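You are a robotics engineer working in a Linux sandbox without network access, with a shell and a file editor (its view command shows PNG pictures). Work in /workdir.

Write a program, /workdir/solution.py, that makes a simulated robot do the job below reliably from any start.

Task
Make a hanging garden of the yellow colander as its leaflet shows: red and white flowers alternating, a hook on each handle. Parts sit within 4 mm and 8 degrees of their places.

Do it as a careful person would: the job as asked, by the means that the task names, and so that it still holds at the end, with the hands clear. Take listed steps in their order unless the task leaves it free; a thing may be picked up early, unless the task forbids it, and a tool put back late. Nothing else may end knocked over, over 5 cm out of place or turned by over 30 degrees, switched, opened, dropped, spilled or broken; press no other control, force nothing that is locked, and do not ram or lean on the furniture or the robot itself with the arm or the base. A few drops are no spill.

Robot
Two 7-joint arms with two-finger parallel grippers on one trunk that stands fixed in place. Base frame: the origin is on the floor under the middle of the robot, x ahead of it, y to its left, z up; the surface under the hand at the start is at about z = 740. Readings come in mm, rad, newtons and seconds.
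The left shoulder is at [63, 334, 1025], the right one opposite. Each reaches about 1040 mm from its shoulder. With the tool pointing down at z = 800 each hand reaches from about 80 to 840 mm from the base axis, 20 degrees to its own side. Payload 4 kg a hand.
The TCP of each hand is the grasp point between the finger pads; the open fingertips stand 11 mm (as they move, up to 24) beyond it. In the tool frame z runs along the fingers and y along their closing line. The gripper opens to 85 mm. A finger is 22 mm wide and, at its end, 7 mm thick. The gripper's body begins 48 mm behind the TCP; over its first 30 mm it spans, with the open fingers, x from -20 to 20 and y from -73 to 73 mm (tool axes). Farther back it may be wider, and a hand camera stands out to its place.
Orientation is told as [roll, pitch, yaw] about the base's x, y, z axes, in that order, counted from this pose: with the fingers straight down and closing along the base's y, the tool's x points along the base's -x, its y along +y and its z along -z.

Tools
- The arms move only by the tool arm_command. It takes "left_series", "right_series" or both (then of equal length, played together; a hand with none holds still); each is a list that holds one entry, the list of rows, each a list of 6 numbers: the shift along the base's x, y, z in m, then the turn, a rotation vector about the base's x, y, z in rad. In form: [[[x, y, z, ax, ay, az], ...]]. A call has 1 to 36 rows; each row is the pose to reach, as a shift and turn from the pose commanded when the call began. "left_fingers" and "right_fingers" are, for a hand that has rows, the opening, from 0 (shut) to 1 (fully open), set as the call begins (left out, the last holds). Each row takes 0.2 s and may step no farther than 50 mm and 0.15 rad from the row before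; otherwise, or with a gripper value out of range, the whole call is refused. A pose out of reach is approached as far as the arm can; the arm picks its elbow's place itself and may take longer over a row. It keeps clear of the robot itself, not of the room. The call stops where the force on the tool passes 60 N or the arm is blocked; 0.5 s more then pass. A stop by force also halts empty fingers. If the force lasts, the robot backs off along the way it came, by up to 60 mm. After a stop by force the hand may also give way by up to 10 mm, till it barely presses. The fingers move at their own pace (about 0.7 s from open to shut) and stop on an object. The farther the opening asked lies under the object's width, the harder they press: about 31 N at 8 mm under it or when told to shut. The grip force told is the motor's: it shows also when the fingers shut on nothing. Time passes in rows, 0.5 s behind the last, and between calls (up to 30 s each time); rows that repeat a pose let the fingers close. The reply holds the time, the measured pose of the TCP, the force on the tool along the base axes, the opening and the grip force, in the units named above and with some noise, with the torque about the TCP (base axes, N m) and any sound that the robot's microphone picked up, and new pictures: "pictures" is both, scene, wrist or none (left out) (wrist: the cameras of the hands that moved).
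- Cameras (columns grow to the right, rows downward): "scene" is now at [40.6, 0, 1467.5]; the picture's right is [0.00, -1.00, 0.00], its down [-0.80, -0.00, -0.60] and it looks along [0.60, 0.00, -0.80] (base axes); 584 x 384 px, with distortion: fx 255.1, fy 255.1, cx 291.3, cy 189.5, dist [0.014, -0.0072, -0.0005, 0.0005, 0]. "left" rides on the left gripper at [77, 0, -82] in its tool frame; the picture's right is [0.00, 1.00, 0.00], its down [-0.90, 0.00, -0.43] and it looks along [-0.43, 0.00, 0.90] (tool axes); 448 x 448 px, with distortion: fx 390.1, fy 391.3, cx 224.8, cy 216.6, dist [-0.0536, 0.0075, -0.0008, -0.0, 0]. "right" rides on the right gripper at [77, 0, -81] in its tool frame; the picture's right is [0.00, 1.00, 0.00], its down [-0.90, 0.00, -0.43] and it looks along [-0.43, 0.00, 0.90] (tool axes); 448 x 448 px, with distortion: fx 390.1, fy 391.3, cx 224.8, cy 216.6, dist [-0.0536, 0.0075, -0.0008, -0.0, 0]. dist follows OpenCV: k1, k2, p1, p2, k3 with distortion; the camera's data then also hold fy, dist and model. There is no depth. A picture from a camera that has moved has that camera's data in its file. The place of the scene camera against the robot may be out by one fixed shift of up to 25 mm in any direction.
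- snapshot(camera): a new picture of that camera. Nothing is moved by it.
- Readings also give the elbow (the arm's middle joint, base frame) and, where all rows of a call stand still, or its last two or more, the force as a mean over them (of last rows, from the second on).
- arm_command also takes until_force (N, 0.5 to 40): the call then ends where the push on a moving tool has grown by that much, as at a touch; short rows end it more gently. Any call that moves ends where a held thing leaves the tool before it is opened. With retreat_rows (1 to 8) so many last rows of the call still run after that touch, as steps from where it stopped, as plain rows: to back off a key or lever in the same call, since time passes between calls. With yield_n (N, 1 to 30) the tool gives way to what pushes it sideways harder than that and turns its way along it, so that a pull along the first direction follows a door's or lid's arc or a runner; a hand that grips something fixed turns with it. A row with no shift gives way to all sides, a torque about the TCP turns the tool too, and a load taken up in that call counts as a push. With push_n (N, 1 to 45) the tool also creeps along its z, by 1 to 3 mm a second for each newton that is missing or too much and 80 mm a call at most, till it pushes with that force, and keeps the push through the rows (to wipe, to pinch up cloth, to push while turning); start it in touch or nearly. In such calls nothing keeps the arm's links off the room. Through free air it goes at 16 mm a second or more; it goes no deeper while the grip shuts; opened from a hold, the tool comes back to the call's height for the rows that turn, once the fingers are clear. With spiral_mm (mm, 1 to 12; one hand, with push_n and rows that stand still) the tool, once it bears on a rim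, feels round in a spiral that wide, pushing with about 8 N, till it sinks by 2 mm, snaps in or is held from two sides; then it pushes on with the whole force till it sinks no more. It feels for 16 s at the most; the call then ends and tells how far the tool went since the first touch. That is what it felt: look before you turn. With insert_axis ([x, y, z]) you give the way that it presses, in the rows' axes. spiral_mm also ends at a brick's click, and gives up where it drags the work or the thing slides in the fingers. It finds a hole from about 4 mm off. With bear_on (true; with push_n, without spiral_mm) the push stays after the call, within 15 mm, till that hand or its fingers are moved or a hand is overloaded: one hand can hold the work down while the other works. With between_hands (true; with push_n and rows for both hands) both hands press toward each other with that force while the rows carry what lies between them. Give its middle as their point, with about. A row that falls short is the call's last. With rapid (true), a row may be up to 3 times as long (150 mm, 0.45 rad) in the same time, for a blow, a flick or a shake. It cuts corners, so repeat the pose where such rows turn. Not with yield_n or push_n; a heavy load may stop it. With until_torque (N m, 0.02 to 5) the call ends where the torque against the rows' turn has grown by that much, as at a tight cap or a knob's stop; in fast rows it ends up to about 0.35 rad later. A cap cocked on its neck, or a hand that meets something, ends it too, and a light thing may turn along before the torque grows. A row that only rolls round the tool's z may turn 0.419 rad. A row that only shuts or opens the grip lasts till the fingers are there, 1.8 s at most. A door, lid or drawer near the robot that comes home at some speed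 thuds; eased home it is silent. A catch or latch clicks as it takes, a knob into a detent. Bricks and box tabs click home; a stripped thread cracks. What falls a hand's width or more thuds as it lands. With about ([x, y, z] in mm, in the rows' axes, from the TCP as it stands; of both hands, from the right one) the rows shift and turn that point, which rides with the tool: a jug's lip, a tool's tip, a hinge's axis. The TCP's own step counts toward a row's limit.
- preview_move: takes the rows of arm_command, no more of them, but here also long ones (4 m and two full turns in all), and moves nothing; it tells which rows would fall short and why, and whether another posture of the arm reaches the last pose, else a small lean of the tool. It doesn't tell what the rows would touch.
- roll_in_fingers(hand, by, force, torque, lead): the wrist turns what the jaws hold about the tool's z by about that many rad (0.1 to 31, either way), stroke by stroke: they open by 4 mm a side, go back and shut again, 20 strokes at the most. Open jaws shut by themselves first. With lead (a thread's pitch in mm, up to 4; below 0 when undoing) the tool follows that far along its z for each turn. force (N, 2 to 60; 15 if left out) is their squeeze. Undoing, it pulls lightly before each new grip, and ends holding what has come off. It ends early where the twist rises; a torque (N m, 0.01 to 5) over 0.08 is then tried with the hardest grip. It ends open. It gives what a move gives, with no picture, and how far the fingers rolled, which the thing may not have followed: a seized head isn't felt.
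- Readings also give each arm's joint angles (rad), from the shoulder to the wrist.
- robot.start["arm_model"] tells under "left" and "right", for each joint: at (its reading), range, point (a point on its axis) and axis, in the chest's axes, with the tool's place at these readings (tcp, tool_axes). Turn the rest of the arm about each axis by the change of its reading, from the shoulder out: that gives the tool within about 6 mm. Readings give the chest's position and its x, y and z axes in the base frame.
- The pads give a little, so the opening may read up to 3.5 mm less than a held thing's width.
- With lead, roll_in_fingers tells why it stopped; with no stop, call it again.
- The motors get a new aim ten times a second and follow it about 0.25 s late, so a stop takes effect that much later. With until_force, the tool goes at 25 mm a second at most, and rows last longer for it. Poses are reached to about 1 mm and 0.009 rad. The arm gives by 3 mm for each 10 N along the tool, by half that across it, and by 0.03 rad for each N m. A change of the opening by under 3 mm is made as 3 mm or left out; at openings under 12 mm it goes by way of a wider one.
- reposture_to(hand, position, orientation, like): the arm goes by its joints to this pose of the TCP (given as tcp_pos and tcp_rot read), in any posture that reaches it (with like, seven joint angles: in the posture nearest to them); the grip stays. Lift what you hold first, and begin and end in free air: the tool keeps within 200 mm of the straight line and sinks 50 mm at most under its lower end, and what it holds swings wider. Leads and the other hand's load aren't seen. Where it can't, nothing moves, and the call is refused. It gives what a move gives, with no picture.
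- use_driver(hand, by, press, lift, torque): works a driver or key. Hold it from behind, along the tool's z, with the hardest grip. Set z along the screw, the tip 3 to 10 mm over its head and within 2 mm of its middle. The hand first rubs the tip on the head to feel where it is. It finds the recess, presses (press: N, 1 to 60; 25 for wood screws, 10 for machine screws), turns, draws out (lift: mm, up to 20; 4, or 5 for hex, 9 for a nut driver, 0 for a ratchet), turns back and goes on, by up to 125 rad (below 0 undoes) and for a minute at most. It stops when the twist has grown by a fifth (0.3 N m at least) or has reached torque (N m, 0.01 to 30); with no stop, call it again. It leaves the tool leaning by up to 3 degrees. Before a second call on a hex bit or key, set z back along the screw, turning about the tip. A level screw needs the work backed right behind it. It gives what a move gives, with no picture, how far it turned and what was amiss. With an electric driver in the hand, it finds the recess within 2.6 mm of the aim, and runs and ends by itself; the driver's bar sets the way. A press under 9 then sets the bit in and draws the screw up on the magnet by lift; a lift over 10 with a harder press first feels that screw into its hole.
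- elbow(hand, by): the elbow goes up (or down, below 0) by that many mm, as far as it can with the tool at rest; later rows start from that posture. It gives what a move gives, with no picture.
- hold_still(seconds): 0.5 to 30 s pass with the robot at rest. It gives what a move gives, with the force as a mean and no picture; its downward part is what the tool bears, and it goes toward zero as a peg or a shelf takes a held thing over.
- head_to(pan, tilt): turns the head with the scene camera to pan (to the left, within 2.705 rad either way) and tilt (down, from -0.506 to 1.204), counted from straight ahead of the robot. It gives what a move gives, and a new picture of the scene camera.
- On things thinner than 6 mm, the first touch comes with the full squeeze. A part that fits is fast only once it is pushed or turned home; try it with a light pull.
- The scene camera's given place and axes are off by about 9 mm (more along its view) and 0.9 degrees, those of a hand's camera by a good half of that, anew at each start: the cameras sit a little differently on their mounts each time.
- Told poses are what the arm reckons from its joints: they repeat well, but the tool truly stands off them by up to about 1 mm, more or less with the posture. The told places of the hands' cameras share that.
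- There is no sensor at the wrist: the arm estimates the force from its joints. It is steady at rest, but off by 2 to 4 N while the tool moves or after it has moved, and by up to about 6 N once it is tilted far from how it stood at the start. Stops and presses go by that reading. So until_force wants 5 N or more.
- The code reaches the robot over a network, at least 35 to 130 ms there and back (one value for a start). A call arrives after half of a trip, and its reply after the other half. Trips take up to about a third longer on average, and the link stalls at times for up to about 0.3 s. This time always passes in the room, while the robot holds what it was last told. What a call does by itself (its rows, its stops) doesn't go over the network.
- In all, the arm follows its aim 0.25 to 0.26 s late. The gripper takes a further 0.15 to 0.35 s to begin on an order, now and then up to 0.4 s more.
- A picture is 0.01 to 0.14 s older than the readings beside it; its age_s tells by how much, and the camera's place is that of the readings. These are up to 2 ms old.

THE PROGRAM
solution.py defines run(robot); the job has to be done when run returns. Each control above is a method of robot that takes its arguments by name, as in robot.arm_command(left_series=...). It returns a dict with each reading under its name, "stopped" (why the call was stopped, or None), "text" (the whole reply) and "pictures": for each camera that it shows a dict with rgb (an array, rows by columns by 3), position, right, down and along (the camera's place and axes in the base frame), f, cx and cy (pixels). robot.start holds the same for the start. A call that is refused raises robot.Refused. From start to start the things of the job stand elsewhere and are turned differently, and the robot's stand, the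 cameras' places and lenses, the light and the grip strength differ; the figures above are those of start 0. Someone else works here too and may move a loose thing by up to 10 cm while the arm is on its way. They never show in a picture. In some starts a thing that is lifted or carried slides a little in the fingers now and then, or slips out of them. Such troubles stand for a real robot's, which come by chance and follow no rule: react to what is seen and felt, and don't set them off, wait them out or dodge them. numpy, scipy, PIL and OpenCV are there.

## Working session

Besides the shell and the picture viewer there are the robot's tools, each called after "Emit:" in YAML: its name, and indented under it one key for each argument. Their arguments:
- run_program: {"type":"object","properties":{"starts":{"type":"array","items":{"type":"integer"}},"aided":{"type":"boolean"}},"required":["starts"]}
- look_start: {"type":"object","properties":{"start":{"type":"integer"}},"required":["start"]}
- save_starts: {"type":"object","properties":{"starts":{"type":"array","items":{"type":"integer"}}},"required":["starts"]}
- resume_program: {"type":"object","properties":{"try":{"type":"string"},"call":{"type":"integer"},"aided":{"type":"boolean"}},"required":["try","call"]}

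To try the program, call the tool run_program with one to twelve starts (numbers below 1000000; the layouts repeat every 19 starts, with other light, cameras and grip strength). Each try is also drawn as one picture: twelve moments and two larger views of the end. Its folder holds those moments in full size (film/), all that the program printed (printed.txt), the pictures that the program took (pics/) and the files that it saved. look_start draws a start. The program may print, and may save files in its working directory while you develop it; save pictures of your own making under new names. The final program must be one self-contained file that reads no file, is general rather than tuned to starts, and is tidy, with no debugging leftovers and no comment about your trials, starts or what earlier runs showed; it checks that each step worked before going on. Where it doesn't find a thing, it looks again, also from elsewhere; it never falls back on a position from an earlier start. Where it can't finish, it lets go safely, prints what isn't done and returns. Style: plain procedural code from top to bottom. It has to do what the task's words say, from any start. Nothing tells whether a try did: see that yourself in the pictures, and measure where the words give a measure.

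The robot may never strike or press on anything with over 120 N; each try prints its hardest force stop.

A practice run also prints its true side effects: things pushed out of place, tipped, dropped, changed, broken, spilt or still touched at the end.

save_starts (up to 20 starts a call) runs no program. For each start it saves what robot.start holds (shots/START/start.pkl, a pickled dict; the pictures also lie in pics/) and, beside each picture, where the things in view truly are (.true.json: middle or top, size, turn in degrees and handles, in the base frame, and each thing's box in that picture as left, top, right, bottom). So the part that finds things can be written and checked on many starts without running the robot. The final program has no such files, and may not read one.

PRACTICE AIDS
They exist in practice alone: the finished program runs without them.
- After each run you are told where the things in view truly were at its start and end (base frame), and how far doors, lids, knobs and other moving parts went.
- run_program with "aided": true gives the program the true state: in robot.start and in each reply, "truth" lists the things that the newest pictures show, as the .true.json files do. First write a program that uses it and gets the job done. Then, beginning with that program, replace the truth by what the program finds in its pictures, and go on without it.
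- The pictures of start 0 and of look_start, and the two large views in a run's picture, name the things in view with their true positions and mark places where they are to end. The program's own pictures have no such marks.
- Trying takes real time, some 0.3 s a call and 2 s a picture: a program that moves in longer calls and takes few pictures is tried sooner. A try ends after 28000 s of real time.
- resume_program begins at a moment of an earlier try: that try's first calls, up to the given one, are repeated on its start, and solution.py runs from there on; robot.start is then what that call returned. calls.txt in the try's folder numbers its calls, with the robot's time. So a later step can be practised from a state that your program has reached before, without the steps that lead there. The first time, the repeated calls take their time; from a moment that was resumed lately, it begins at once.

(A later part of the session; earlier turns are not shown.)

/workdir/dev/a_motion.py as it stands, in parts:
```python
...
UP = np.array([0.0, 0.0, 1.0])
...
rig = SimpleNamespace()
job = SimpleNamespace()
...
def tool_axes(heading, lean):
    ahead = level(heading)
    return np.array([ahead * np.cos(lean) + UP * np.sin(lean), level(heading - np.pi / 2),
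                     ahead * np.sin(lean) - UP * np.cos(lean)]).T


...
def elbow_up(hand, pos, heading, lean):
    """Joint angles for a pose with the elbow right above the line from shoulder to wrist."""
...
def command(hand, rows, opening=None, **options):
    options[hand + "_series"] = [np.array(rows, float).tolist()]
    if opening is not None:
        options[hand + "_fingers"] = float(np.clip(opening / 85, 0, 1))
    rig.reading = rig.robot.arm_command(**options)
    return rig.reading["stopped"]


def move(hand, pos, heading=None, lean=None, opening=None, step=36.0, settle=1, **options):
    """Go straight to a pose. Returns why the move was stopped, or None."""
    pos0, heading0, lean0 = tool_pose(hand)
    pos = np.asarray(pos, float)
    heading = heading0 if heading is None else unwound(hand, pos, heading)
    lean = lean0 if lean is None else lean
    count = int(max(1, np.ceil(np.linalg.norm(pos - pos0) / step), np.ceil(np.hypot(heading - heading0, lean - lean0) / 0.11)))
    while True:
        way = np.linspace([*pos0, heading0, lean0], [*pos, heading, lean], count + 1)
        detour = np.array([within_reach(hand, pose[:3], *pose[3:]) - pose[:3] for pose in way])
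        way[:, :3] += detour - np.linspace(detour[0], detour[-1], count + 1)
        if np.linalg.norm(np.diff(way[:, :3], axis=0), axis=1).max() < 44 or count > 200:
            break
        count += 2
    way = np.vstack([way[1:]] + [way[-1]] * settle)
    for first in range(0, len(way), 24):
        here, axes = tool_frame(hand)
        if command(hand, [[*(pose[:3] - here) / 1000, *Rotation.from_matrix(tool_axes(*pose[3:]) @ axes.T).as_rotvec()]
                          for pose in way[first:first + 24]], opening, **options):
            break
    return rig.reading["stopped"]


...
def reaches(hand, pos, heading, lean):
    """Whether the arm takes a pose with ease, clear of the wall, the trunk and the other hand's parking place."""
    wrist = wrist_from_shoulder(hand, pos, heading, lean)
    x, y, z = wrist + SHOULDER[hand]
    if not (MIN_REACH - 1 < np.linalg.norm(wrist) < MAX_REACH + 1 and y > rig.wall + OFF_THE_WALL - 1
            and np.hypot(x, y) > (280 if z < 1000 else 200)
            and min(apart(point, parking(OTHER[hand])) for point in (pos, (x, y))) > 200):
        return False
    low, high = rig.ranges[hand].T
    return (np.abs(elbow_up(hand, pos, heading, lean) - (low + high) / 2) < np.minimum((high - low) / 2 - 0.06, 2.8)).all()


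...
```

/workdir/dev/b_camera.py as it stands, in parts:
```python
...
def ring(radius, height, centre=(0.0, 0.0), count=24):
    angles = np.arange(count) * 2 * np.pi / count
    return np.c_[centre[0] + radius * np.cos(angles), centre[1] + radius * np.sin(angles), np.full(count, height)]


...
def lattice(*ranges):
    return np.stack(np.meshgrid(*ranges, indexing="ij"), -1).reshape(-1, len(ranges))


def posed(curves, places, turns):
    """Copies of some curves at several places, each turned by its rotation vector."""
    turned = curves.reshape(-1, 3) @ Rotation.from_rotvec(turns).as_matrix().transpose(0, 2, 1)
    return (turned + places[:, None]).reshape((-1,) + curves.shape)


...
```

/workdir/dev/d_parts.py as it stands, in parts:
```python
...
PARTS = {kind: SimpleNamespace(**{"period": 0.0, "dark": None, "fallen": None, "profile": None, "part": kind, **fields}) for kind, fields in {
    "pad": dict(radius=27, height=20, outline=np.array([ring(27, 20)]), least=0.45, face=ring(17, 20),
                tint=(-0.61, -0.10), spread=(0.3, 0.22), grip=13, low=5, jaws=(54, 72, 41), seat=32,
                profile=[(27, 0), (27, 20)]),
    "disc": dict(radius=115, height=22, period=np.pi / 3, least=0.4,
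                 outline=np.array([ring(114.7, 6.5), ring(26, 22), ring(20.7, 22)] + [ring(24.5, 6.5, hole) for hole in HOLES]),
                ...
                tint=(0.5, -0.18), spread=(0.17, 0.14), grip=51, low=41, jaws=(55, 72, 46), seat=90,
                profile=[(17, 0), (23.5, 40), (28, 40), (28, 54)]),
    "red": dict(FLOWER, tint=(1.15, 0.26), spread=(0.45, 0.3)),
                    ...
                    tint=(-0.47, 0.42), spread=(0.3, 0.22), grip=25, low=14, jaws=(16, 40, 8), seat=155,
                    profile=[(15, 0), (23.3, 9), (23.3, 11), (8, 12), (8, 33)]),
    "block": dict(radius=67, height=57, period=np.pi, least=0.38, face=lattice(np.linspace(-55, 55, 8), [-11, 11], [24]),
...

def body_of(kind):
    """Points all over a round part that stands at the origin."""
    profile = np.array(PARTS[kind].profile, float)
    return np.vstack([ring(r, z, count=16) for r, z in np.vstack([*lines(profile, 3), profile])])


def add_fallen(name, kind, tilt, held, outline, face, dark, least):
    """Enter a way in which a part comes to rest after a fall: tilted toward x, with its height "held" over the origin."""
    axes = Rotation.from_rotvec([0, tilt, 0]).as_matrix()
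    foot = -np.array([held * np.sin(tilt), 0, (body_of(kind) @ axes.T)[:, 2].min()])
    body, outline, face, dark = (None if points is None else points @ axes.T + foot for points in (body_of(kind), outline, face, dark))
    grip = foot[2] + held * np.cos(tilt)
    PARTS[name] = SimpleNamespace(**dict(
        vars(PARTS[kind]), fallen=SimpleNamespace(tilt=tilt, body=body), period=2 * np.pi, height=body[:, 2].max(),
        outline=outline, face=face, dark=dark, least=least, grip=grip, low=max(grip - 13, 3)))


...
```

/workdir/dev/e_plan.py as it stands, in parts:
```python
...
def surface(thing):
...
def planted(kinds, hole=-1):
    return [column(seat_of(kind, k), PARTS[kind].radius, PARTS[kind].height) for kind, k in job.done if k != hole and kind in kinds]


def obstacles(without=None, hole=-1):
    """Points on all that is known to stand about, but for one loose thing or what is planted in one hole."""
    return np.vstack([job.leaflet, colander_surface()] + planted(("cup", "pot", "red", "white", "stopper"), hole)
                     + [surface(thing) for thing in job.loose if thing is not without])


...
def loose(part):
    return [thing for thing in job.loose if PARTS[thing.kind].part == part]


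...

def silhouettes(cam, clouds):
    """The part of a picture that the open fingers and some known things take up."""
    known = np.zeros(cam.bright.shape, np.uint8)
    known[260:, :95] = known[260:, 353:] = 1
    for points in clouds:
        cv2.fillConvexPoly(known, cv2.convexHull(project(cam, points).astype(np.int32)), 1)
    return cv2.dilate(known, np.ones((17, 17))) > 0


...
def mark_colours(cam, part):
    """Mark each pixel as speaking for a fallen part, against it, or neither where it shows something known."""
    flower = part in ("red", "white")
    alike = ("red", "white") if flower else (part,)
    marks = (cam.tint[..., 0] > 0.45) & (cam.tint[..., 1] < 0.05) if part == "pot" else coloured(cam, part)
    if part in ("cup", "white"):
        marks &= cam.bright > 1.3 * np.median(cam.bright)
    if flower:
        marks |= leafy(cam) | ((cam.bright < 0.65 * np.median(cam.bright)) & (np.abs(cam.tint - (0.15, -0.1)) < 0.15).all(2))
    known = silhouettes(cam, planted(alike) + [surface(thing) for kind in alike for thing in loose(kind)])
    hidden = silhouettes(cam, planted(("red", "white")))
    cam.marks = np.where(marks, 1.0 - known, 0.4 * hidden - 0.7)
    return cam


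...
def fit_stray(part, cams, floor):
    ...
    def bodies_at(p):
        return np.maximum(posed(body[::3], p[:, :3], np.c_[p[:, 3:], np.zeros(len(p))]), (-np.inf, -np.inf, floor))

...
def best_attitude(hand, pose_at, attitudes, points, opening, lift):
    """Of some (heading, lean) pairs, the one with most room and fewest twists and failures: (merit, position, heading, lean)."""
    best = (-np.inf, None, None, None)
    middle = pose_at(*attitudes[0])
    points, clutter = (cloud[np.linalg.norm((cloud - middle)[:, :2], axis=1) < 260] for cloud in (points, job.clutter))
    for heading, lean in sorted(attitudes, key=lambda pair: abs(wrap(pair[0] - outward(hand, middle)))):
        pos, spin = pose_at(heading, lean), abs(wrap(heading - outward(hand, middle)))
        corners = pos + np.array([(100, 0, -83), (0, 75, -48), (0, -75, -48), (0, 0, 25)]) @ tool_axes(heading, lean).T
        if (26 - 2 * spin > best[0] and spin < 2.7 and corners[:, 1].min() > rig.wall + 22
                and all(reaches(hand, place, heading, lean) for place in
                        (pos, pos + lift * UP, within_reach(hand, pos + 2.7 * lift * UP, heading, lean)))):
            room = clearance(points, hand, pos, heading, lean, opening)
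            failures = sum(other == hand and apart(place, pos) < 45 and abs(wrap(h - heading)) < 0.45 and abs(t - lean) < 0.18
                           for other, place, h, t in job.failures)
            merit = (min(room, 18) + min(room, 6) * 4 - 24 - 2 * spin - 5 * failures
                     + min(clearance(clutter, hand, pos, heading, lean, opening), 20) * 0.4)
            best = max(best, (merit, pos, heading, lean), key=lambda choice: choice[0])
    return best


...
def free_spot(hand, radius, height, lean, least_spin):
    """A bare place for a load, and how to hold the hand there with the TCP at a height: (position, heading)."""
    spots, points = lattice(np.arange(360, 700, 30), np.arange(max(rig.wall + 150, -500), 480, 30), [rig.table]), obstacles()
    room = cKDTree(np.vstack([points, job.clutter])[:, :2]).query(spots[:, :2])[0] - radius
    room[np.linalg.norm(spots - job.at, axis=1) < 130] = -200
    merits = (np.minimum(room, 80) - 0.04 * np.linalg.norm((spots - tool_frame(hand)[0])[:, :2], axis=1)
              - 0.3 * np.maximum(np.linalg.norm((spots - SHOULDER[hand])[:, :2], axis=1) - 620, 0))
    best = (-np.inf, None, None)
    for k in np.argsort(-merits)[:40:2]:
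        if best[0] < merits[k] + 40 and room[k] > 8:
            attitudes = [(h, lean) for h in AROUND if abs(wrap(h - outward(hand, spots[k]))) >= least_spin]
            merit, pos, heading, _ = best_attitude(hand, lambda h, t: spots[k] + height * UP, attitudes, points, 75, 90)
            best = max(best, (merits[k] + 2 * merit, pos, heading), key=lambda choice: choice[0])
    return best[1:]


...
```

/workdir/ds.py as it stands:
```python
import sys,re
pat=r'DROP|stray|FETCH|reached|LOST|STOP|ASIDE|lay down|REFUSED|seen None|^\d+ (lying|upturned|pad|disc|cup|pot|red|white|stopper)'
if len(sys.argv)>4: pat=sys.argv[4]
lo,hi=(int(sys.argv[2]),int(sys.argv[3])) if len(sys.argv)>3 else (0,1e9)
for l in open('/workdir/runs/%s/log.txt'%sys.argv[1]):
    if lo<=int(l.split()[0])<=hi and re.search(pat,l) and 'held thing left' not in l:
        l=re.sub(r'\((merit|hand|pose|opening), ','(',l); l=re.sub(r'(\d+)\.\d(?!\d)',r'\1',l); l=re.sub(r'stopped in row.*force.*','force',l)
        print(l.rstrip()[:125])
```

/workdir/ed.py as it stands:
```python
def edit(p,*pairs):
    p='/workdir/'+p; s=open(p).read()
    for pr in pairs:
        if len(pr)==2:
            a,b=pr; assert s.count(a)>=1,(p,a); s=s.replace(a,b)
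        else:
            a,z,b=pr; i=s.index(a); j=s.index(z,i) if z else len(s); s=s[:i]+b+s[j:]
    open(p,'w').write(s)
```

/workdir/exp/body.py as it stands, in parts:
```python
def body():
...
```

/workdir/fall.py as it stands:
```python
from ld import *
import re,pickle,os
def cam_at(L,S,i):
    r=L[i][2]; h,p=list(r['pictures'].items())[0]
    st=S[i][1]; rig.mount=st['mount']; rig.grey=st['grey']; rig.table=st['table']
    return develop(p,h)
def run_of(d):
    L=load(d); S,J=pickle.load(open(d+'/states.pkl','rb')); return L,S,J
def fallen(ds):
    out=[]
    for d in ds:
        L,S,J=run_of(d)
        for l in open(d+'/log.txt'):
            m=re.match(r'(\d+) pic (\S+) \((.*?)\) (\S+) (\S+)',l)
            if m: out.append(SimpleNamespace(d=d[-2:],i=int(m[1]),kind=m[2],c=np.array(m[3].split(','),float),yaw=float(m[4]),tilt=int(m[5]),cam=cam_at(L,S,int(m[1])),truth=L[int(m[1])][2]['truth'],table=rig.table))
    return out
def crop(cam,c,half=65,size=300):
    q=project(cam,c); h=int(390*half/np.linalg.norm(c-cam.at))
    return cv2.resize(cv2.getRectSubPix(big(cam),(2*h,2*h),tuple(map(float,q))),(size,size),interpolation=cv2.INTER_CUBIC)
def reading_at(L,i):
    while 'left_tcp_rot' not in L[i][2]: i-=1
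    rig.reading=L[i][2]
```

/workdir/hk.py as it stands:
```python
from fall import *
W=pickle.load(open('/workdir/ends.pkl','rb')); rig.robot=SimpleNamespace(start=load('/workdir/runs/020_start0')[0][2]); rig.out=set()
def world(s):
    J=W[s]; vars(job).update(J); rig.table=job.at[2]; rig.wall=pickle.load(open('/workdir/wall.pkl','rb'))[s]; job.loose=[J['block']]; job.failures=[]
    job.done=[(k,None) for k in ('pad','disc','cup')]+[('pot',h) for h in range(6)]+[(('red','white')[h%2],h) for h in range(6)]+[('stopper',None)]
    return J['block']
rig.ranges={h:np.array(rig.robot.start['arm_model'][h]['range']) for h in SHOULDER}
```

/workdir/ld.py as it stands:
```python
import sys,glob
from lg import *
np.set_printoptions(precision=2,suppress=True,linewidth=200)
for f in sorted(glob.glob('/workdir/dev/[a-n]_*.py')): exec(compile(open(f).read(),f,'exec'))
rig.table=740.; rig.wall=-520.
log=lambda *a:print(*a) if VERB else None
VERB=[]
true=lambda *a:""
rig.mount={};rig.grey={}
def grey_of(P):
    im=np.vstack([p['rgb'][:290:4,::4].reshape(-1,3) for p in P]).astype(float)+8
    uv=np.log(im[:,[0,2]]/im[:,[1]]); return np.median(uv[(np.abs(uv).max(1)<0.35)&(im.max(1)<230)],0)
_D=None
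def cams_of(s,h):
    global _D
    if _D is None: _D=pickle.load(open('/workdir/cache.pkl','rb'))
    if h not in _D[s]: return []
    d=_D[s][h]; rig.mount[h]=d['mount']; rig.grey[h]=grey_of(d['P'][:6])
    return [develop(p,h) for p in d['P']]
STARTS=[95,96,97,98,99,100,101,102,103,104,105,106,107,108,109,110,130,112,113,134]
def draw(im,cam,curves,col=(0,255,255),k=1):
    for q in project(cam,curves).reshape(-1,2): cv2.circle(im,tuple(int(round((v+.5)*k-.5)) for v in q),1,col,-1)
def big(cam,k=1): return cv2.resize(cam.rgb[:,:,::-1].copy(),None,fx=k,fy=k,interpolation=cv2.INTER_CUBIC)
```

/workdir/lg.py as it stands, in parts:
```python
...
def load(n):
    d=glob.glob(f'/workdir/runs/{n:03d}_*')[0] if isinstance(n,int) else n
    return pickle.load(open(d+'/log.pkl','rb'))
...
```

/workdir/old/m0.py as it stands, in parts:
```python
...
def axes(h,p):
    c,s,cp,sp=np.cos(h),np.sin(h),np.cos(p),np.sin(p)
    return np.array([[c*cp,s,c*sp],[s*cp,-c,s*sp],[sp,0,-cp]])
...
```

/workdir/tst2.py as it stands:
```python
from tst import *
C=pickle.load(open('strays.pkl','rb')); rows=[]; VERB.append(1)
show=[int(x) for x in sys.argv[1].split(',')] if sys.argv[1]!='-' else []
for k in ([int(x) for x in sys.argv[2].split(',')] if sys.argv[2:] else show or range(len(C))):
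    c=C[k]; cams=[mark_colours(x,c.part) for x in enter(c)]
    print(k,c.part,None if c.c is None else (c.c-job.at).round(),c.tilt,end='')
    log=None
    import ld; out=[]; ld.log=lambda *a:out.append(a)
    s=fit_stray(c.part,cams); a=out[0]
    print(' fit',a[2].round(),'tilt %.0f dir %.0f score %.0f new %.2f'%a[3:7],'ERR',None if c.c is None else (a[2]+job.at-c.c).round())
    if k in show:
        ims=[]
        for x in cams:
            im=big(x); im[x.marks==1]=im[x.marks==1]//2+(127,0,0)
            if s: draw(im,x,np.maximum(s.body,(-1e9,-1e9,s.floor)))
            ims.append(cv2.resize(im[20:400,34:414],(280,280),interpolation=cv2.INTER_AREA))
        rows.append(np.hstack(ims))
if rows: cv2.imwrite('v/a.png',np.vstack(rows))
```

```bash
cd /workdir; P='DROP|stray|FETCH|reached|LOST|STOP|lay down|laid|REFUSED|^\d+ (lying|upturned)'; for s in 5 7 9; do echo == $s; python ds.py 036_start$s 0 9999 "$P" | head -26; done
```

```text
== 5
103 DROP pad [83 -7 150]
189   stray pad [-24 12 43] 139.26 106.43 178.74 0.82 C[-1 0 5] tilt 13
189 FETCH pad ((10.63), (left), (([396 -5 794], 5.76, 0.00)), (72.00), (width, 57.15))
198   reached [0 -0 3] None
202   lay down [360 190 776] 5.76 0.00
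207   laid [-0 0 -1] None
313 DROP cup [-9 60 150]
330 lying cup None [426 234] left [293 0] -0.15 1.33 24.17 17.69 635.00
342   lay down [480 220 809] 4.36 1.33
349   laid [11 4 9] stopped in row 13 (left hand): the arm was blocked (forearm on something outside); the commanded pose is 
475 DROP pot [27 27 150]
556   stray pot [50 85 167] 107.81 -57.26 200.59 0.53 C[1 -11 -7] tilt 90
556 FETCH pot ((10.39), (left), (([476 64 907], 5.76, 0.00)), (85.00), (width, 72.98))
564   reached [-0 0 0] None
567   lay down [570 160 774] 5.93 0.00
572   laid [-0 -0 -5] None
650 lying pot 0 [578 187] right [69 0] 0.15 1.47 25.14 19.02 1252.80
663   lay down [360 220 783] 5.93 1.47
665 REFUSED right ([360 220 1003], -0.35, 0.94) (1.27, 0.81, 0.03, 0.84, 0.38, 1.50, -1.63) [1 0 0 0 0 1 -1] it found no way 
666 REFUSED right ([360 220 1003], -0.35, 1.47) (1.49, 0.90, 0.15, 0.92, 0.70, 1.52, -1.85) [1 1 0 1 1 1 -2] it found no way 
670   lay down [360 220 790] 6.11 0.90
== 7
158 DROP cup [-9 38 150]
233   stray cup [-21 76 162] 95.32 -9.87 323.01 0.73 C[23 8 -10] tilt 85
233 FETCH cup ((23.58), (left), (([527 128 907], 5.93, 0.00)), (62.00), (width, 44.85))
238   reached [0 0 28] force
322   stray cup [31 72 172] 107.14 177.42 309.16 0.70 C[-29 11 -20] tilt 85
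322 FETCH cup ((23.31), (left), (([578 128 917], 6.11, 0.00)), (62.00), (width, 43.39))
327   reached [-0 -0 0] None
408   stray cup [-22 77 162] 106.27 -3.96 318.42 0.72 C[20 5 -11] tilt 85
408 FETCH cup ((22.54), (left), (([526 129 909], 0.17, 0.00)), (62.00), (width, 48.20))
414   reached [-0 0 20] force
498   stray cup [-21 76 162] 104.26 -3.99 316.28 0.72 C[20 6 -11] tilt 85
498 FETCH cup ((22.50), (right), (([526 128 908], 0.17, 0.00)), (62.00), (width, 48.44))
508   reached [-1 3 18] force
596   stray cup [-23 76 164] 95.53 -10.96 321.34 0.72 C[23 6 -12] tilt 85
596 FETCH cup ((22.38), (left), (([523 128 908], 5.93, 0.20)), (62.00), (width, 52.28))
601   reached [-3 1 25] force
685   stray cup [-23 75 163] 94.46 -10.87 320.66 0.72 C[23 6 -12] tilt 85
685 FETCH cup ((21.45), (right), (([524 127 908], 5.93, 0.00)), (62.00), (width, 44.57))
695   reached [-0 0 26] force
783   stray cup [-22 76 164] 93.96 -11.31 324.27 0.73 C[23 5 -12] tilt 85
783 FETCH cup ((20.83), (right), (([523 128 909], 0.00, 0.20)), (62.00), (width, 46.44))
793   reached [-2 1 17] force
881   stray cup [31 70 172] 110.43 177.33 310.05 0.70 C[-28 11 -20] tilt 85
881 FETCH cup ((22.10), (left), (([575 127 917], 6.11, 0.20)), (62.00), (width, 42.65))
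886   reached [-2 -0 13] force
910   STOPPED EARLY [0 -0 19] force
== 9
155 DROP cup [-47 -2 150]
210 FETCH cup ((-23.96), (right), (([435 -293 780], 1.75, 0.20)), (62.00), (width, 41.27))
215   reached [0 0 -0] None
218   lay down [360 40 780] 0.87 0.20
224   laid [-0 -0 0] force
230 lying cup None [381 64] right [50 0] -0.25 1.23 25.98 19.50 480.10
242   lay down [390 70 811] 5.59 1.23
248   laid [-0 0 2] force
296 DROP pot [51 2 150]
422 DROP pot [-85 20 150]
491   stray pot [56 -67 101] 73.10 103.16 -44.75 0.00 C[-2 13 17] tilt 0
```

```bash
cd /workdir; python - <<'E'
from fall import *
L,S,J=run_of('runs/036_start5')
def show(lo,hi,h):
    for i in range(lo,hi):
        n,k,r=L[i]
        if n=='snapshot': print(i,n); continue
        print(i,n,k.get('hand',''),np.round(r[h+'_tcp_pos']),np.round(r[h+'_tcp_rot'],2),np.round(r[h+'_joint angles'],2),np.round(r[h+'_elbow']),(r.get('stopped') or '')[:130])
show(340,351,'left'); print(); show(660,len(L),'right')
print(J['leaflet'].min(0),J['leaflet'].max(0)); print(S[max(S)][1]['ranges'])
E
grep -E "^(66[0-9]|67[0-9]) " runs/036_start5/log.txt | cut -c1-330
```

```text
340 arm_command  [426. 234. 770.] [ 0.   -0.15  1.97] [ 0.49  0.68  0.21  1.99 -0.02  0.59  0.87] [ 295.  211. 1353.] 
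341 arm_command  [426. 234. 770.] [ 0.   -0.15  1.97] [ 0.49  0.68  0.21  1.99 -0.02  0.59  0.87] [ 295.  211. 1353.] 
342 arm_command  [426. 234. 820.] [ 0.   -0.15  1.97] [0.5  0.56 0.22 1.96 0.   0.73 0.86] [ 261.  227. 1380.] 
343 arm_command  [ 426.  234. 1004.] [ 0.   -0.15  1.97] [0.51 0.28 0.22 1.68 0.06 1.28 0.85] [ 166.  277. 1428.] 
344 reposture_to left [ 480.  220. 1003.] [0.   0.4  1.22] [-0.01  0.42  0.    1.55 -0.39  1.34  2.05] [ 232.  337. 1409.] 
345 reposture_to left [ 480.  220. 1002.] [-0.    0.86  1.22] [-0.25  0.62 -0.04  1.5  -0.68  1.57  2.33] [ 296.  395. 1367.] 
346 reposture_to left [ 480.  220. 1003.] [0.01 1.34 1.23] [-0.35  0.88 -0.05  1.46 -0.89  1.83  2.5 ] [ 363.  446. 1293.] 
347 snapshot
348 arm_command  [480. 219. 870.] [-0.01  1.33  1.21] [-0.34  1.12 -0.04  1.44 -0.85  1.68  2.68] [ 415.  463. 1207.] 
349 arm_command  [491. 224. 819.] [-0.16  1.29  1.07] [-0.34  1.22 -0.04  1.38 -0.84  1.63  2.74] [ 430.  467. 1171.] stopped in row 13 (left hand): the arm was blocked (forearm on something outside); the commanded pose is now the measured one
350 arm_command  [491. 224. 819.] [-0.14  1.29  1.09] [-0.34  1.22 -0.03  1.38 -0.84  1.63  2.74] [ 430.  466. 1171.] 

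660 arm_command  [577. 187. 774.] [ 0.01  0.15 -1.93] [ 0.75  1.19 -0.02  0.71 -0.04  1.1   0.47] [ 349.  -67. 1181.] 
661 arm_command  [577. 187. 776.] [ 0.01  0.15 -1.93] [ 0.75  1.19 -0.02  0.71 -0.04  1.11  0.47] [ 349.  -67. 1182.] 
662 arm_command  [577. 187. 776.] [ 0.01  0.15 -1.93] [ 0.75  1.19 -0.02  0.71 -0.04  1.11  0.47] [ 349.  -67. 1182.] 
663 arm_command  [577. 187. 825.] [-0.01  0.15 -1.93] [ 0.74  1.15 -0.03  0.64 -0.04  1.23  0.46] [ 346.  -74. 1197.] 
664 arm_command  [ 559.  171. 1003.] [ 0.    0.15 -1.93] [ 0.75  1.01 -0.03  0.36 -0.04  1.63  0.44] [ 324.  -90. 1248.] 
665 reposture_to right [ 360.  220. 1003.] [-0.   0.4  2.8] [ 1.27  0.81  0.03  0.84  0.38  1.5  -1.63] [ 154.  -39. 1314.] 
666 arm_command  [ 360.  220. 1003.] [-0.    0.83  2.79] [ 1.49  0.9   0.15  0.92  0.7   1.52 -1.85] [  92.   -2. 1287.] 
667 arm_command  [ 360.  220. 1003.] [-0.    0.83  2.79] [ 1.49  0.9   0.15  0.92  0.7   1.52 -1.85] [  92.   -2. 1287.] 
668 snapshot
669 arm_command  [360. 220. 961.] [0.   1.   2.79] [ 1.57  1.    0.22  0.98  0.78  1.48 -1.98] [  66.   25. 1251.] 
670 arm_command  [360. 220. 961.] [0.   1.   2.79] [ 1.57  1.    0.22  0.98  0.78  1.48 -1.98] [  66.   25. 1251.] 
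671 arm_command  [360. 220. 990.] [0.   1.   2.79] [ 1.57  0.97  0.22  0.96  0.78  1.52 -1.94] [  66.   17. 1263.] 
672 reposture_to right [ 361.  219. 1003.] [-0.    0.9   2.97] [ 1.48  0.8   0.02  1.16  0.9   1.37 -1.91] [  94.  -29. 1317.] 
673 snapshot
674 arm_command  [359. 220. 934.] [0.   0.9  2.96] [ 1.49  0.89  0.04  1.22  0.92  1.28 -2.04] [  92.   -4. 1289.] 
675 arm_command  [360. 220. 905.] [0.   0.9  2.96] [ 1.49  0.93  0.05  1.24  0.92  1.24 -2.08] [  92.    7. 1275.] 
676 arm_command  [ 360.  220. 1038.] [0.   0.9  2.96] [ 1.49  0.78  0.04  1.09  0.88  1.43 -1.84] [  90.  -35. 1323.] 
677 reposture_to right [ 340.  -46. 1058.] [0.   0.6  3.02] [ 1.21  0.09 -0.03  1.91  0.67  1.1  -1.66] [  78. -297. 1444.] 
678 reposture_to right [ 320. -312. 1079.] [0.   0.3  3.08] [ 0.14 -0.34  0.    2.06  0.06  1.13 -0.22] [ -78. -354. 1422.] 
679 reposture_to right [ 300. -577. 1100.] [0.   0.   3.14] [-0.78  0.07  0.03  1.61  0.    1.45  0.8 ] [  78. -355. 1444.] 
[ 805.44 -278.14  738.21] [1006.1   147.99 1004.21]
{'left': array([[-3.05,  3.05],
       [-2.2 ,  2.2 ],
       [-3.05,  3.05],
       [ 0.03,  2.53],
       [-3.05,  3.05],
       [-2.04,  2.04],
       [-3.05,  3.05]]), 'right': array([[-3.05,  3.05],
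       [-2.2 ,  2.2 ],
       [-3.05,  3.05],
       [ 0.03,  2.53],
       [-3.05,  3.05],
       [-2.04,  2.04],
       [-3.05,  3.05]])}
662   grip 55.50 27.30 [-0.6 -0.1 0.3]
663   lay down [360.0 220.0 783.2] 5.93 1.47
665 REFUSED right ([360.0 220.0 1003.2], -0.35, 0.94) (1.27, 0.81, 0.03, 0.84, 0.38, 1.50, -1.63) [1.5 0.9 0.0 0.9 0.9 1.6 -1.9] it found no way there; nothing moved
666 REFUSED right ([360.0 220.0 1003.2], -0.35, 1.47) (1.49, 0.90, 0.15, 0.92, 0.70, 1.52, -1.85) [1.6 1.2 0.0 1.0 1.3 1.8 -2.2] it found no way there; nothing moved
668   held 0 False T[-26.2 9.4 -36.8] yaw -140 tilt 38
670   lay down [360.0 220.0 790.0] 6.11 0.90
673   held 0 False T[-28.8 5.1 -37.2] yaw -128 tilt 32
```

```bash
cd /workdir; ls runs/036_start5 runs/036_start5/film; python - <<'E'
from fall import *
L,S,J=run_of('runs/036_start5')
c=J['clutter']; m=c[:,1]>300
print(len(c), c[m].min(0) if m.any() else None, c[m].max(0) if m.any() else None, m.sum())
im=cv2.resize(L[0][2]['pictures']['scene']['rgb'][:,:,::-1],None,fx=1.6,fy=1.6)
cv2.imwrite('v/a.png',im)
E
```

```text
runs/036_start5:
calls.txt
film
film.png
log.pkl
log.txt
pics
printed.txt
solution.py
states.pkl

runs/036_start5/film:
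00_0s.png
01_45s.png
02_85s.png
03_151s.png
04_222s.png
05_312s.png
06_435s.png
07_602s.png
08_785s.png
09_972s.png
10_1143s.png
11_1314s.png
284 [250.   502.   768.21] [754.   768.   858.21] 281
```

View /workdir/v/a.png

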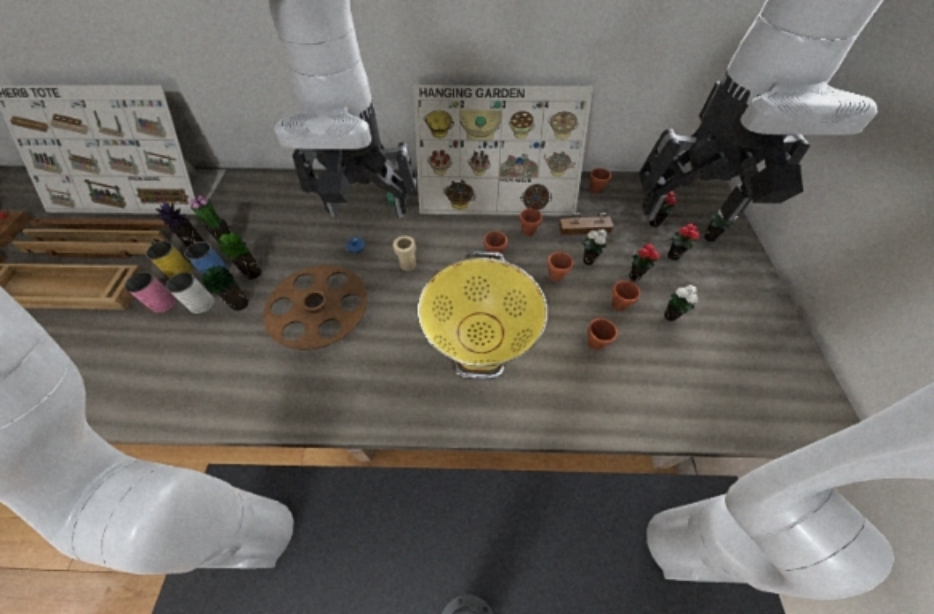

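```bash
cd /workdir; sed -i "s/s=fit_stray(c.part,cams);/fl=rig.table+(130.5 if ('disc',None) in job.done else 30); s=fit_stray(c.part,cams,fl);/; s/if s: draw(im,x,np.maximum(s.body,(-1e9,-1e9,s.floor)))/if s is not None: draw(im,x,np.maximum(s,(-1e9,-1e9,fl)))/" tst2.py; python tst.py '035_*' '036_*' | tail -n +16; cat tk.py | head -40
```

```text
15 036_start1 297 cup [ 41. -74. 148.] 73
16 036_start1 481 pot [ 73.   7. 142.] 44
17 036_start1 832 red [ 32.  34. 165.] 77
18 036_start1 935 red [ 38.  34. 165.] 72
19 036_start1 1035 red [ 44.  37. 166.] 73
20 036_start1 1135 red [ 50.  46. 166.] 77
21 036_start1 1475 red [ 54. -68.  24.] 79
22 036_start2 225 cup [-42. -68. 170.] 0
23 036_start3 375 pot [-42. -66. 140.] 43
24 036_start3 581 pot [ 31.  31. 171.] 11
25 036_start5 189 pad [-25.  13.  49.] 13
26 036_start5 556 pot [ 52.  74. 160.] 90
27 036_start7 233 cup [  2.  85. 152.] 85
28 036_start7 408 cup [ -2.  83. 152.] 85
29 036_start7 990 cup [ -1.  88. 152.] 85
30 036_start9 491 pot None []
import time,hk
from hk import *
import ld
for s in (map(int,sys.argv[1:]) if sys.argv[1:] else range(19)):
    b=job.block=world(s); y=b.yaw%np.pi; t=time.time()
    hooks=[SimpleNamespace(at=b.at+al*level(y)+45*UP,axes=turn(y),floor=rig.table+27) for al in (32.5,-32.5)]
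    def show():
        a,l=plan_showing(); return 'show y%+d f%.1f g%d'%((a[0]+tool_axes(*a[1:])@job.load.foot-job.at)[1],l[1],apart(l[0]+380*level(l[1]),job.at))
    for side in (0,1):
      try:
        h,hand,g=plan_hook(hooks,side); hooks=[x for x in hooks if x is not h]
        o=[(hand,g.width,float(round(g.lean,1)))]
        job.load=SimpleNamespace(hand=hand,**vars(g)); o.append(show())
        while hanging_merits(job.load.hand,[job.load],side)[0]<3 and len(o)<6:
            g,_=plan_meeting(side); job.load=SimpleNamespace(hand=OTHER[job.load.hand],**vars(g)); o.append((job.load.hand,float(round(g.lean,1)))); o.append(show())
        print(s,side,o,hanging_merits(job.load.hand,[job.load],side).round(),round(time.time()-t,1))
      except RuntimeError as e: print(s,side,o,e)
```

```bash
cd /workdir; python tst2.py 16,24,26,27
```

```text
16 pot [ 73.   7. 142.] 44 fit [ 83.  -5. 142.] tilt 95 dir 154 score 257 new 0.79 ERR [  9. -12.   0.]
24 pot [ 31.  31. 171.] 11 fit [ 41.  25. 179.] tilt 85 dir 149 score 63 new 0.23 ERR [10. -6.  8.]
26 pot [ 52.  74. 160.] 90 fit [ 51.  85. 167.] tilt 108 dir -57 score 201 new 0.53 ERR [-2. 11.  7.]
27 cup [  2.  85. 152.] 85 fit [-21.  76. 163.] tilt 95 dir -10 score 323 new 0.73 ERR [-23.  -8.  11.]
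```

View /workdir/v/a.png

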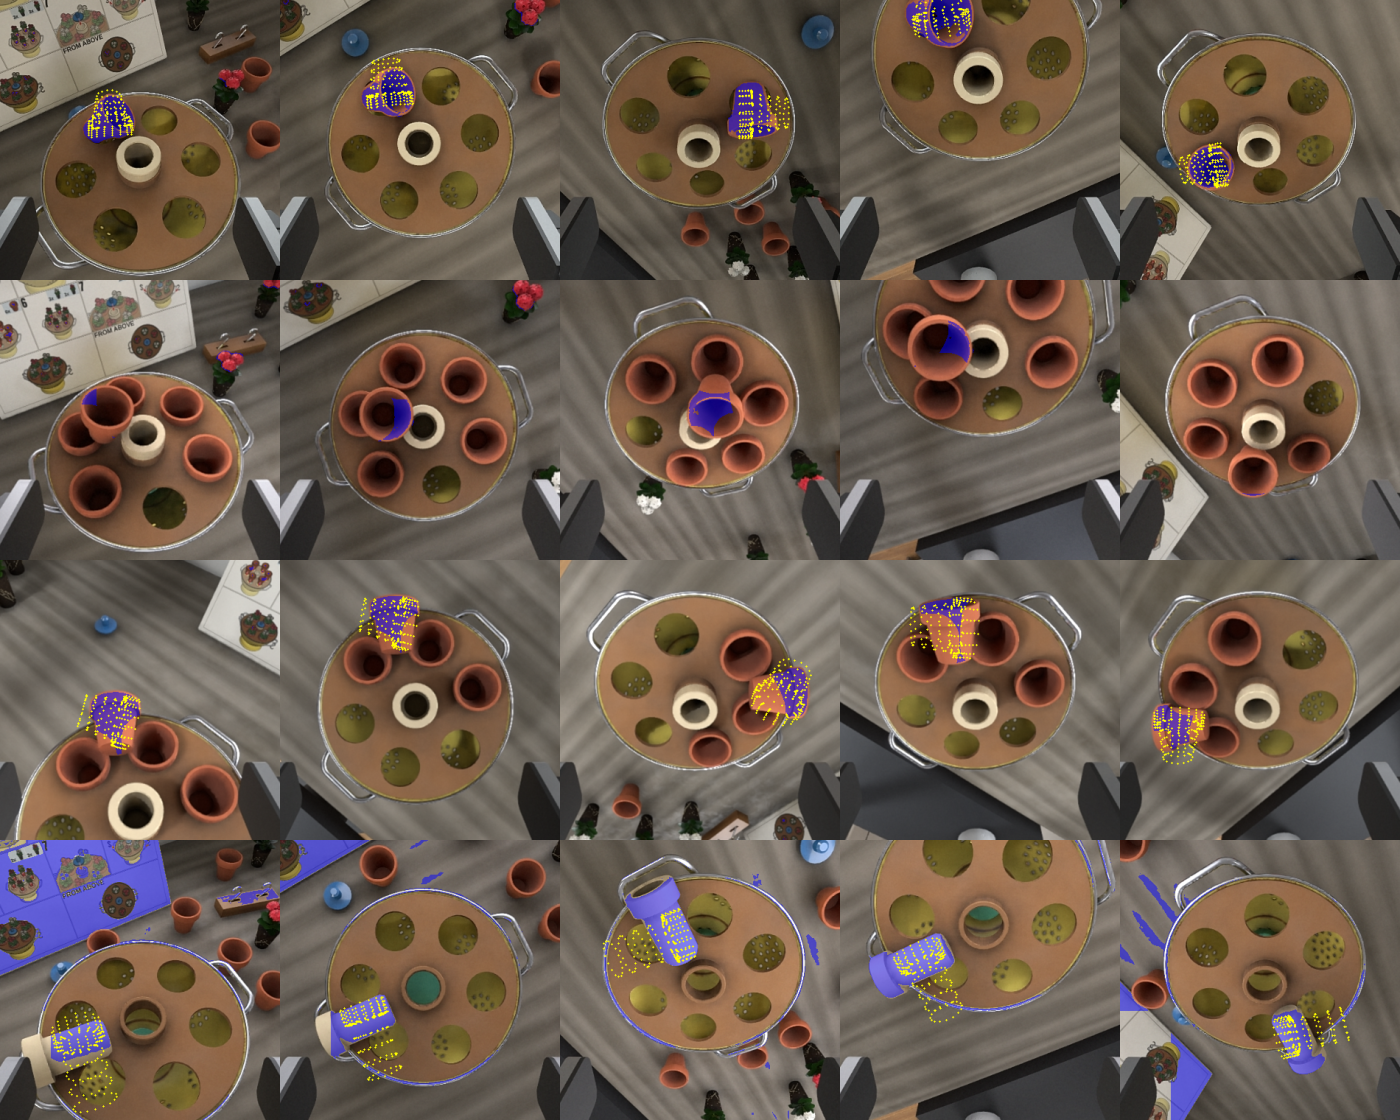

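```bash
cd /workdir; python - <<'E'
from ed import edit
edit('dev/d_parts.py',('def body_of(kind):','def add_fallen','''def body_of(kind):
    """Points spread evenly over the side of a round part that stands at the origin."""
    radii, heights = np.transpose(PARTS[kind].profile)
    return np.vstack([ring(np.interp(z, heights, radii), z, count=17) for z in np.linspace(0, heights[-1], heights[-1].astype(int) // 3 + 1)])


'''),('profile=[(15, 0), (23.3, 9), (23.3, 11), (8, 12), (8, 33)]','profile=[(15, 0), (23.3, 9), (22, 12), (8, 13), (8, 33)]'),
('profile=[(17, 0), (23.5, 40), (28, 40), (28, 54)]','profile=[(17, 0), (23.5, 38), (28, 39), (28, 54)]'))
edit('dev/e_plan.py',('def silhouettes(cam, clouds):','def silhouettes(cam, clouds, margin=17):'),('np.ones((17, 17))) > 0','np.ones((margin, margin))) > 0'),
('''    known = silhouettes(cam, planted(alike) + [surface(thing) for kind in alike for thing in loose(kind)])
''','''    known = silhouettes(cam, [cloud[cloud[:, 2] > rig.table + 125] for cloud in planted(alike)], 7)
    known |= silhouettes(cam, [job.leaflet] + [surface(thing) for kind in alike for thing in loose(kind)])
'''),
('posed(body[::3], p','posed(body[::len(body) // 100], p'))
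E
python - <<'E'
from ld import *
for k,s in PARTS.items():
    if s.fallen: print(k,round(s.grip,1),round(s.height,1),len(s.fallen.body))
import glob
for f in sorted(glob.glob('/workdir/dev_bak_035/[a-d]_*.py')): exec(open(f).read())
for k,s in PARTS.items():
    if s.fallen: print('old',k,round(s.grip,1),round(s.height,1),len(s.fallen.body))
E
time python tst2.py -
```

```text
lying cup 25.8 51.1 459
lying pot 28.4 57.5 323
upturned pot 7.0 54.0 323
lying stopper 20.9 39.1 204
lying red 21.9 50.3 561
lying white 21.9 50.3 561
0 pot [-62. -43. 117.] 0 fit [-66. -41. 128.] tilt 167 dir -132 score 242 new 0.82 ERR [-4.  2. 10.]
1 cup [ 34. -56. 108.] 23 fit [ 40. -68. 110.] tilt 179 dir 98 score 197 new 0.82 ERR [  6. -12.   2.]
2 cup [-65.  31. 107.] 20 fit [-66.  43. 119.] tilt 179 dir 175 score 190 new 0.75 ERR [-1. 13. 13.]
3 pot [-83. -15. 166.] 0 fit [-85. -16. 176.] tilt 142 dir -74 score 247 new 0.68 ERR [-2. -1. 10.]
4 pot [ -1.  73. 110.] 27 fit [  5.  80. 109.] tilt 164 dir -140 score 235 new 0.79 ERR [ 6.  7. -0.]
5 pot [28. 74. 76.] 120 fit [ 2. 75. 88.] tilt 83 dir 161 score 51 new 0.41 ERR [-26.   1.  12.]
6 pot [25. 71. 75.] 124 fit [ 2. 72. 80.] tilt 87 dir 165 score 58 new 0.42 ERR [-23.   2.   5.]
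7 pot [31. 69. 75.] 121 fit [ 7. 72. 80.] tilt 82 dir 161 score 35 new 0.37 ERR [-24.   3.   5.]
8 pot [40. 73. 71.] 151 fit [ -1.  66. 111.] tilt 138 dir 109 score 12 new 0.37 ERR [-40.  -7.  41.]
9 pot [61. 60. 69.] 156 fit [ 7. 60. 80.] tilt 157 dir 66 score -45 new 0.25 ERR [-54.   0.  11.]
10 pot [78. 50. 69.] 158 fit [107.  19. 105.] tilt 129 dir 53 score -32 new 0.29 ERR [ 29. -31.  37.]
11 pot [82. 78. 91.] 123 fit [106.  19.  98.] tilt 17 dir 103 score 133 new 0.58 ERR [ 24. -59.   7.]
12 pad [-4. 44. 51.] 155 fit [-4. 42. 51.] tilt 127 dir 101 score 155 new 0.80 ERR [ 0. -2. -0.]
13 red [-67. -21. 163.] 82 fit [-63. -21. 160.] tilt 95 dir 56 score 325 new 0.70 ERR [ 5. -0. -3.]
14 cup [ 70.  19. 108.] 6 fit [ 77.  19. 118.] tilt 177 dir 6 score 146 new 0.74 ERR [ 7. -0. 10.]
15 cup [ 41. -74. 148.] 73 fit [ 42. -77. 146.] tilt 71 dir -111 score 382 new 0.86 ERR [ 1. -2. -1.]
16 pot [ 73.   7. 142.] 44 fit [ 72.  -3. 142.] tilt 139 dir -6 score 225 new 0.79 ERR [ -2. -10.   0.]
17 red [ 32.  34. 165.] 77 fit [ 29.  32. 156.] tilt 82 dir -19 score 270 new 0.69 ERR [-3. -1. -9.]
18 red [ 38.  34. 165.] 72 fit [ 32.  35. 157.] tilt 85 dir -9 score 287 new 0.70 ERR [-6.  0. -8.]
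19 red [ 44.  37. 166.] 73 fit [ 46.  35. 162.] tilt 77 dir 0 score 274 new 0.68 ERR [ 3. -3. -3.]
20 red [ 50.  46. 166.] 77 fit [ 52.  42. 151.] tilt 106 dir -159 score 242 new 0.66 ERR [  2.  -3. -14.]
21 red [ 54. -68.  24.] 79 fit [ 38. -45.  93.] tilt 174 dir -42 score 38 new 0.28 ERR [-17.  24.  69.]
22 cup [-42. -68. 170.] 0 fit [-43. -69. 176.] tilt 0 dir 0 score 258 new 0.72 ERR [-1. -1.  6.]
23 pot [-42. -66. 140.] 43 fit [-50. -61. 146.] tilt 159 dir -44 score 186 new 0.72 ERR [-8.  5.  6.]
24 pot [ 31.  31. 171.] 11 fit [ 30.  34. 186.] tilt 148 dir 61 score 188 new 0.49 ERR [-1.  3. 14.]
25 pad [-25.  13.  49.] 13 fit [-26.  13.  44.] tilt 142 dir 44 score 171 new 0.81 ERR [-0.  0. -5.]
26 pot [ 52.  74. 160.] 90 fit [ 61.  77. 158.] tilt 135 dir -58 score 268 new 0.72 ERR [ 8.  3. -2.]
27 cup [  2.  85. 152.] 85 fit [  3.  88. 149.] tilt 81 dir 83 score 340 new 0.76 ERR [ 1.  3. -3.]
28 cup [ -2.  83. 152.] 85 fit [ -2.  83. 150.] tilt 82 dir 86 score 343 new 0.78 ERR [ 1.  1. -2.]
29 cup [ -1.  88. 152.] 85 fit [  0.  90. 149.] tilt 81 dir 91 score 331 new 0.75 ERR [ 1.  2. -3.]
30 pot None [] fit [ 51. -57.  80.] tilt 166 dir 18 score -27 new 0.00 ERR NoneTraceback (most recent call last):
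  File "<stdin>", line 3, in <module>
AttributeError: 'types.SimpleNamespace' object has no attribute 'grip'

real	5m3.208s
user	4m31.862s
sys	0m34.789s
```

```bash
cd /workdir; python - <<'E'
from ed import edit
edit('dev/a_motion.py',('''        if command(hand, [[*(pose[:3] - here) / 1000, *Rotation.from_matrix(tool_axes(*pose[3:]) @ axes.T).as_rotvec()]
                          for pose in way[first:first + 24]], opening, **options):
''','''        rows = np.array([[*(pose[:3] - here) / 1000, *Rotation.from_matrix(tool_axes(*pose[3:]) @ axes.T).as_rotvec()]
                         for pose in way[first:first + 24]])
        if np.linalg.norm(rows[0, :3]) > 0.049 or np.linalg.norm(rows[0, 3:]) > 0.147:
            return "the arm fell short"
        if command(hand, rows, opening, **options):
'''),
('''    low, high = rig.ranges[hand].T
    return (np.abs(elbow_up(hand, pos, heading, lean) - (low + high) / 2) < np.minimum((high - low) / 2 - 0.06, 2.8)).all()
''','''    joints, (low, high) = elbow_up(hand, pos, heading, lean), rig.ranges[hand].T
    return joints[0] < 1.25 and (np.abs(joints - (low + high) / 2) < np.minimum((high - low) / 2 - 0.06, 2.8)).all()
'''))
edit('dev/e_plan.py',('''    middle = pose_at(*attitudes[0])
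    points, clutter = (cloud[np.linalg.norm((cloud - middle)[:, :2], axis=1) < 260] for cloud in (points, job.clutter))
''','''    middle, reach = pose_at(*attitudes[0]), max(260, 420 * np.sin(min(abs(attitudes[0][1]), 1.5)))
    points, clutter = (cloud[np.linalg.norm((cloud - middle)[:, :2], axis=1) < reach] for cloud in (points, job.clutter))
'''),
('''    spots, points = lattice(np.arange(360, 700, 30), np.arange(max(rig.wall + 150, -500), 480, 30), [rig.table]), obstacles()
    room = cKDTree(np.vstack([points, job.clutter])[:, :2]).query(spots[:, :2])[0] - radius
''','''    spots = lattice(np.arange(360, 700, 30), np.arange(max(rig.wall + 150, -500), 480, 30), [rig.table])
    points = np.vstack([obstacles(), job.clutter, job.clutter + 30 * UP])
    room = cKDTree(points[:, :2]).query(spots[:, :2])[0] - radius
'''))
E
python - <<'E'
from fall import *
for k,s in PARTS.items():
    if s.fallen and k!='hook': print(k,round(s.grip,1),round(s.height,1),len(s.fallen.body))
# joint 0 seen in successful runs
for h in ('left','right'):
    out=[]
    for d in sorted(glob.glob('runs/034_*')):
        L=load(d); j=np.array([r[h+'_joint angles'] for n,k,r in L if h+'_joint angles' in r]); out.append(j[:,0].max())
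    print(h,np.round(out,2))
for f in sorted(glob.glob('/workdir/dev_bak_035/[a-d]_*.py')): exec(open(f).read())
for k,s in PARTS.items():
    if s.fallen: print('old',k,round(s.grip,1),round(s.height,1),len(s.fallen.body))
E
time python tk.py
```

```text
lying cup 25.8 51.1 459
lying pot 28.4 57.5 323
upturned pot 7.0 54.0 323
lying stopper 20.9 39.1 204
lying red 21.9 50.3 561
lying white 21.9 50.3 561
left [0.71 0.88 1.83 1.11 0.76 0.79 1.08 1.09 0.94 0.74]
right [0.98 0.98 1.1  1.1  2.24 0.94 0.96 0.82 0.82 1.19]
old lying cup 25.8 51.6 208
old lying pot 28.1 57.7 208
old upturned pot 7.0 54.0 208
old lying stopper 20.9 39.4 272
old lying red 22.3 51.1 272
old lying white 22.3 51.1 272
0 0 [('right', 4, 0.2), 'show y-220 f-1.6 g534'] [24.] 0.3
0 1 [('right', 4, 0.0), 'show y-220 f-1.6 g534'] [23.] 0.5
1 0 [('right', 4, 0.1), 'show y-220 f-1.6 g532'] [24.] 0.3
1 1 [('right', 4, 0.0), 'show y-220 f-1.6 g532'] [23.] 0.5
2 0 [('right', 4, 0.4), 'show y-220 f-1.6 g534'] [18.] 0.3
2 1 [('right', 4, 0.0), 'show y-220 f-1.6 g534'] [24.] 0.5
3 0 [('right', 4, 0.0), 'show y-220 f-1.6 g539', ('left', 0.0), 'show y+220 f1.6 g539'] [23.] 0.3
3 1 [('right', 4, 0.0), 'show y-220 f-1.6 g539'] [24.] 0.4
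4 0 [('right', 4, 0.0), 'show y-220 f-1.6 g529', ('left', -0.0), 'show y+220 f1.6 g529'] [25.] 0.3
4 1 [('right', 4, 0.1), 'show y-220 f-1.6 g529'] [24.] 0.4
5 0 [('right', 4, 0.0), 'show y-220 f-1.6 g531'] [24.] 0.2
5 1 [('right', 4, -0.0), 'show y-220 f-1.6 g531'] [25.] 0.4
6 0 [('right', 4, -0.0), 'show y-220 f-1.6 g528'] [24.] 0.2
6 1 [('right', 4, 0.0), 'show y-220 f-1.6 g528'] [23.] 0.4
7 0 [('right', 4, 0.3), 'show y-220 f-1.6 g532'] [25.] 0.2
7 1 [('right', 4, 0.0), 'show y-220 f-1.6 g532'] [24.] 0.3
8 0 [('right', 4, 0.4), 'show y-220 f-1.6 g535'] [18.] 0.2
8 1 [('right', 4, 0.0), 'show y-220 f-1.6 g535'] [24.] 0.4
9 0 [('right', 4, 0.0), 'show y-150 f-1.6 g459'] [24.] 0.2
9 1 [('right', 4, -0.0), 'show y-150 f-1.6 g459'] [25.] 0.4
10 0 [('right', 4, 0.1), 'show y-220 f-1.6 g530'] [25.] 0.2
10 1 [('right', 4, 0.0), 'show y-220 f-1.6 g530'] [25.] 0.4
11 0 [('right', 4, 0.0), 'show y-220 f-1.6 g528'] [24.] 0.3
11 1 [('right', 4, 0.3), 'show y-220 f-1.6 g528'] [25.] 0.5
12 0 [('right', 4, -0.0), 'show y-220 f-1.6 g532'] [24.] 0.3
12 1 [('right', 4, 0.0), 'show y-220 f-1.6 g532'] [23.] 0.5
13 0 [('right', 4, -0.0), 'show y-220 f-1.6 g539'] [24.] 0.3
13 1 [('right', 4, 0.0), 'show y-220 f-1.6 g539'] [23.] 0.5
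14 0 [('right', 4, 0.0), 'show y-220 f-1.6 g532'] [23.] 0.2
14 1 [('right', 4, 0.1), 'show y-220 f-1.6 g532'] [24.] 0.4
15 0 [('right', 24, 1.3), 'show y-220 f-1.6 g530', ('left', 0.2), 'show y+220 f1.6 g530'] [25.] 0.3
15 1 [('right', 24, 1.3), 'show y-220 f-1.6 g530', ('left', 0.0), 'show y+220 f1.6 g530'] [24.] 0.6
16 0 [('right', 24, 1.3), 'show y-220 f-1.6 g529', ('left', 0.0), 'show y+149 f1.6 g459'] [26.] 0.2
16 1 [('right', 24, 1.3), 'show y-220 f-1.6 g529', ('left', -0.0), 'show y+149 f1.6 g459'] [26.] 0.5
17 0 [('right', 4, 0.0), 'show y-220 f-1.6 g530'] [24.] 0.2
17 1 [('right', 4, -0.0), 'show y-220 f-1.6 g530'] [25.] 0.4
18 0 [('right', 4, 0.4), 'show y-220 f-1.6 g548'] [19.] 0.2
18 1 [('right', 4, 0.0), 'show y-220 f-1.6 g548'] [25.] 0.4
real	0m9.247s
user	0m9.198s
sys	0m0.182s
```

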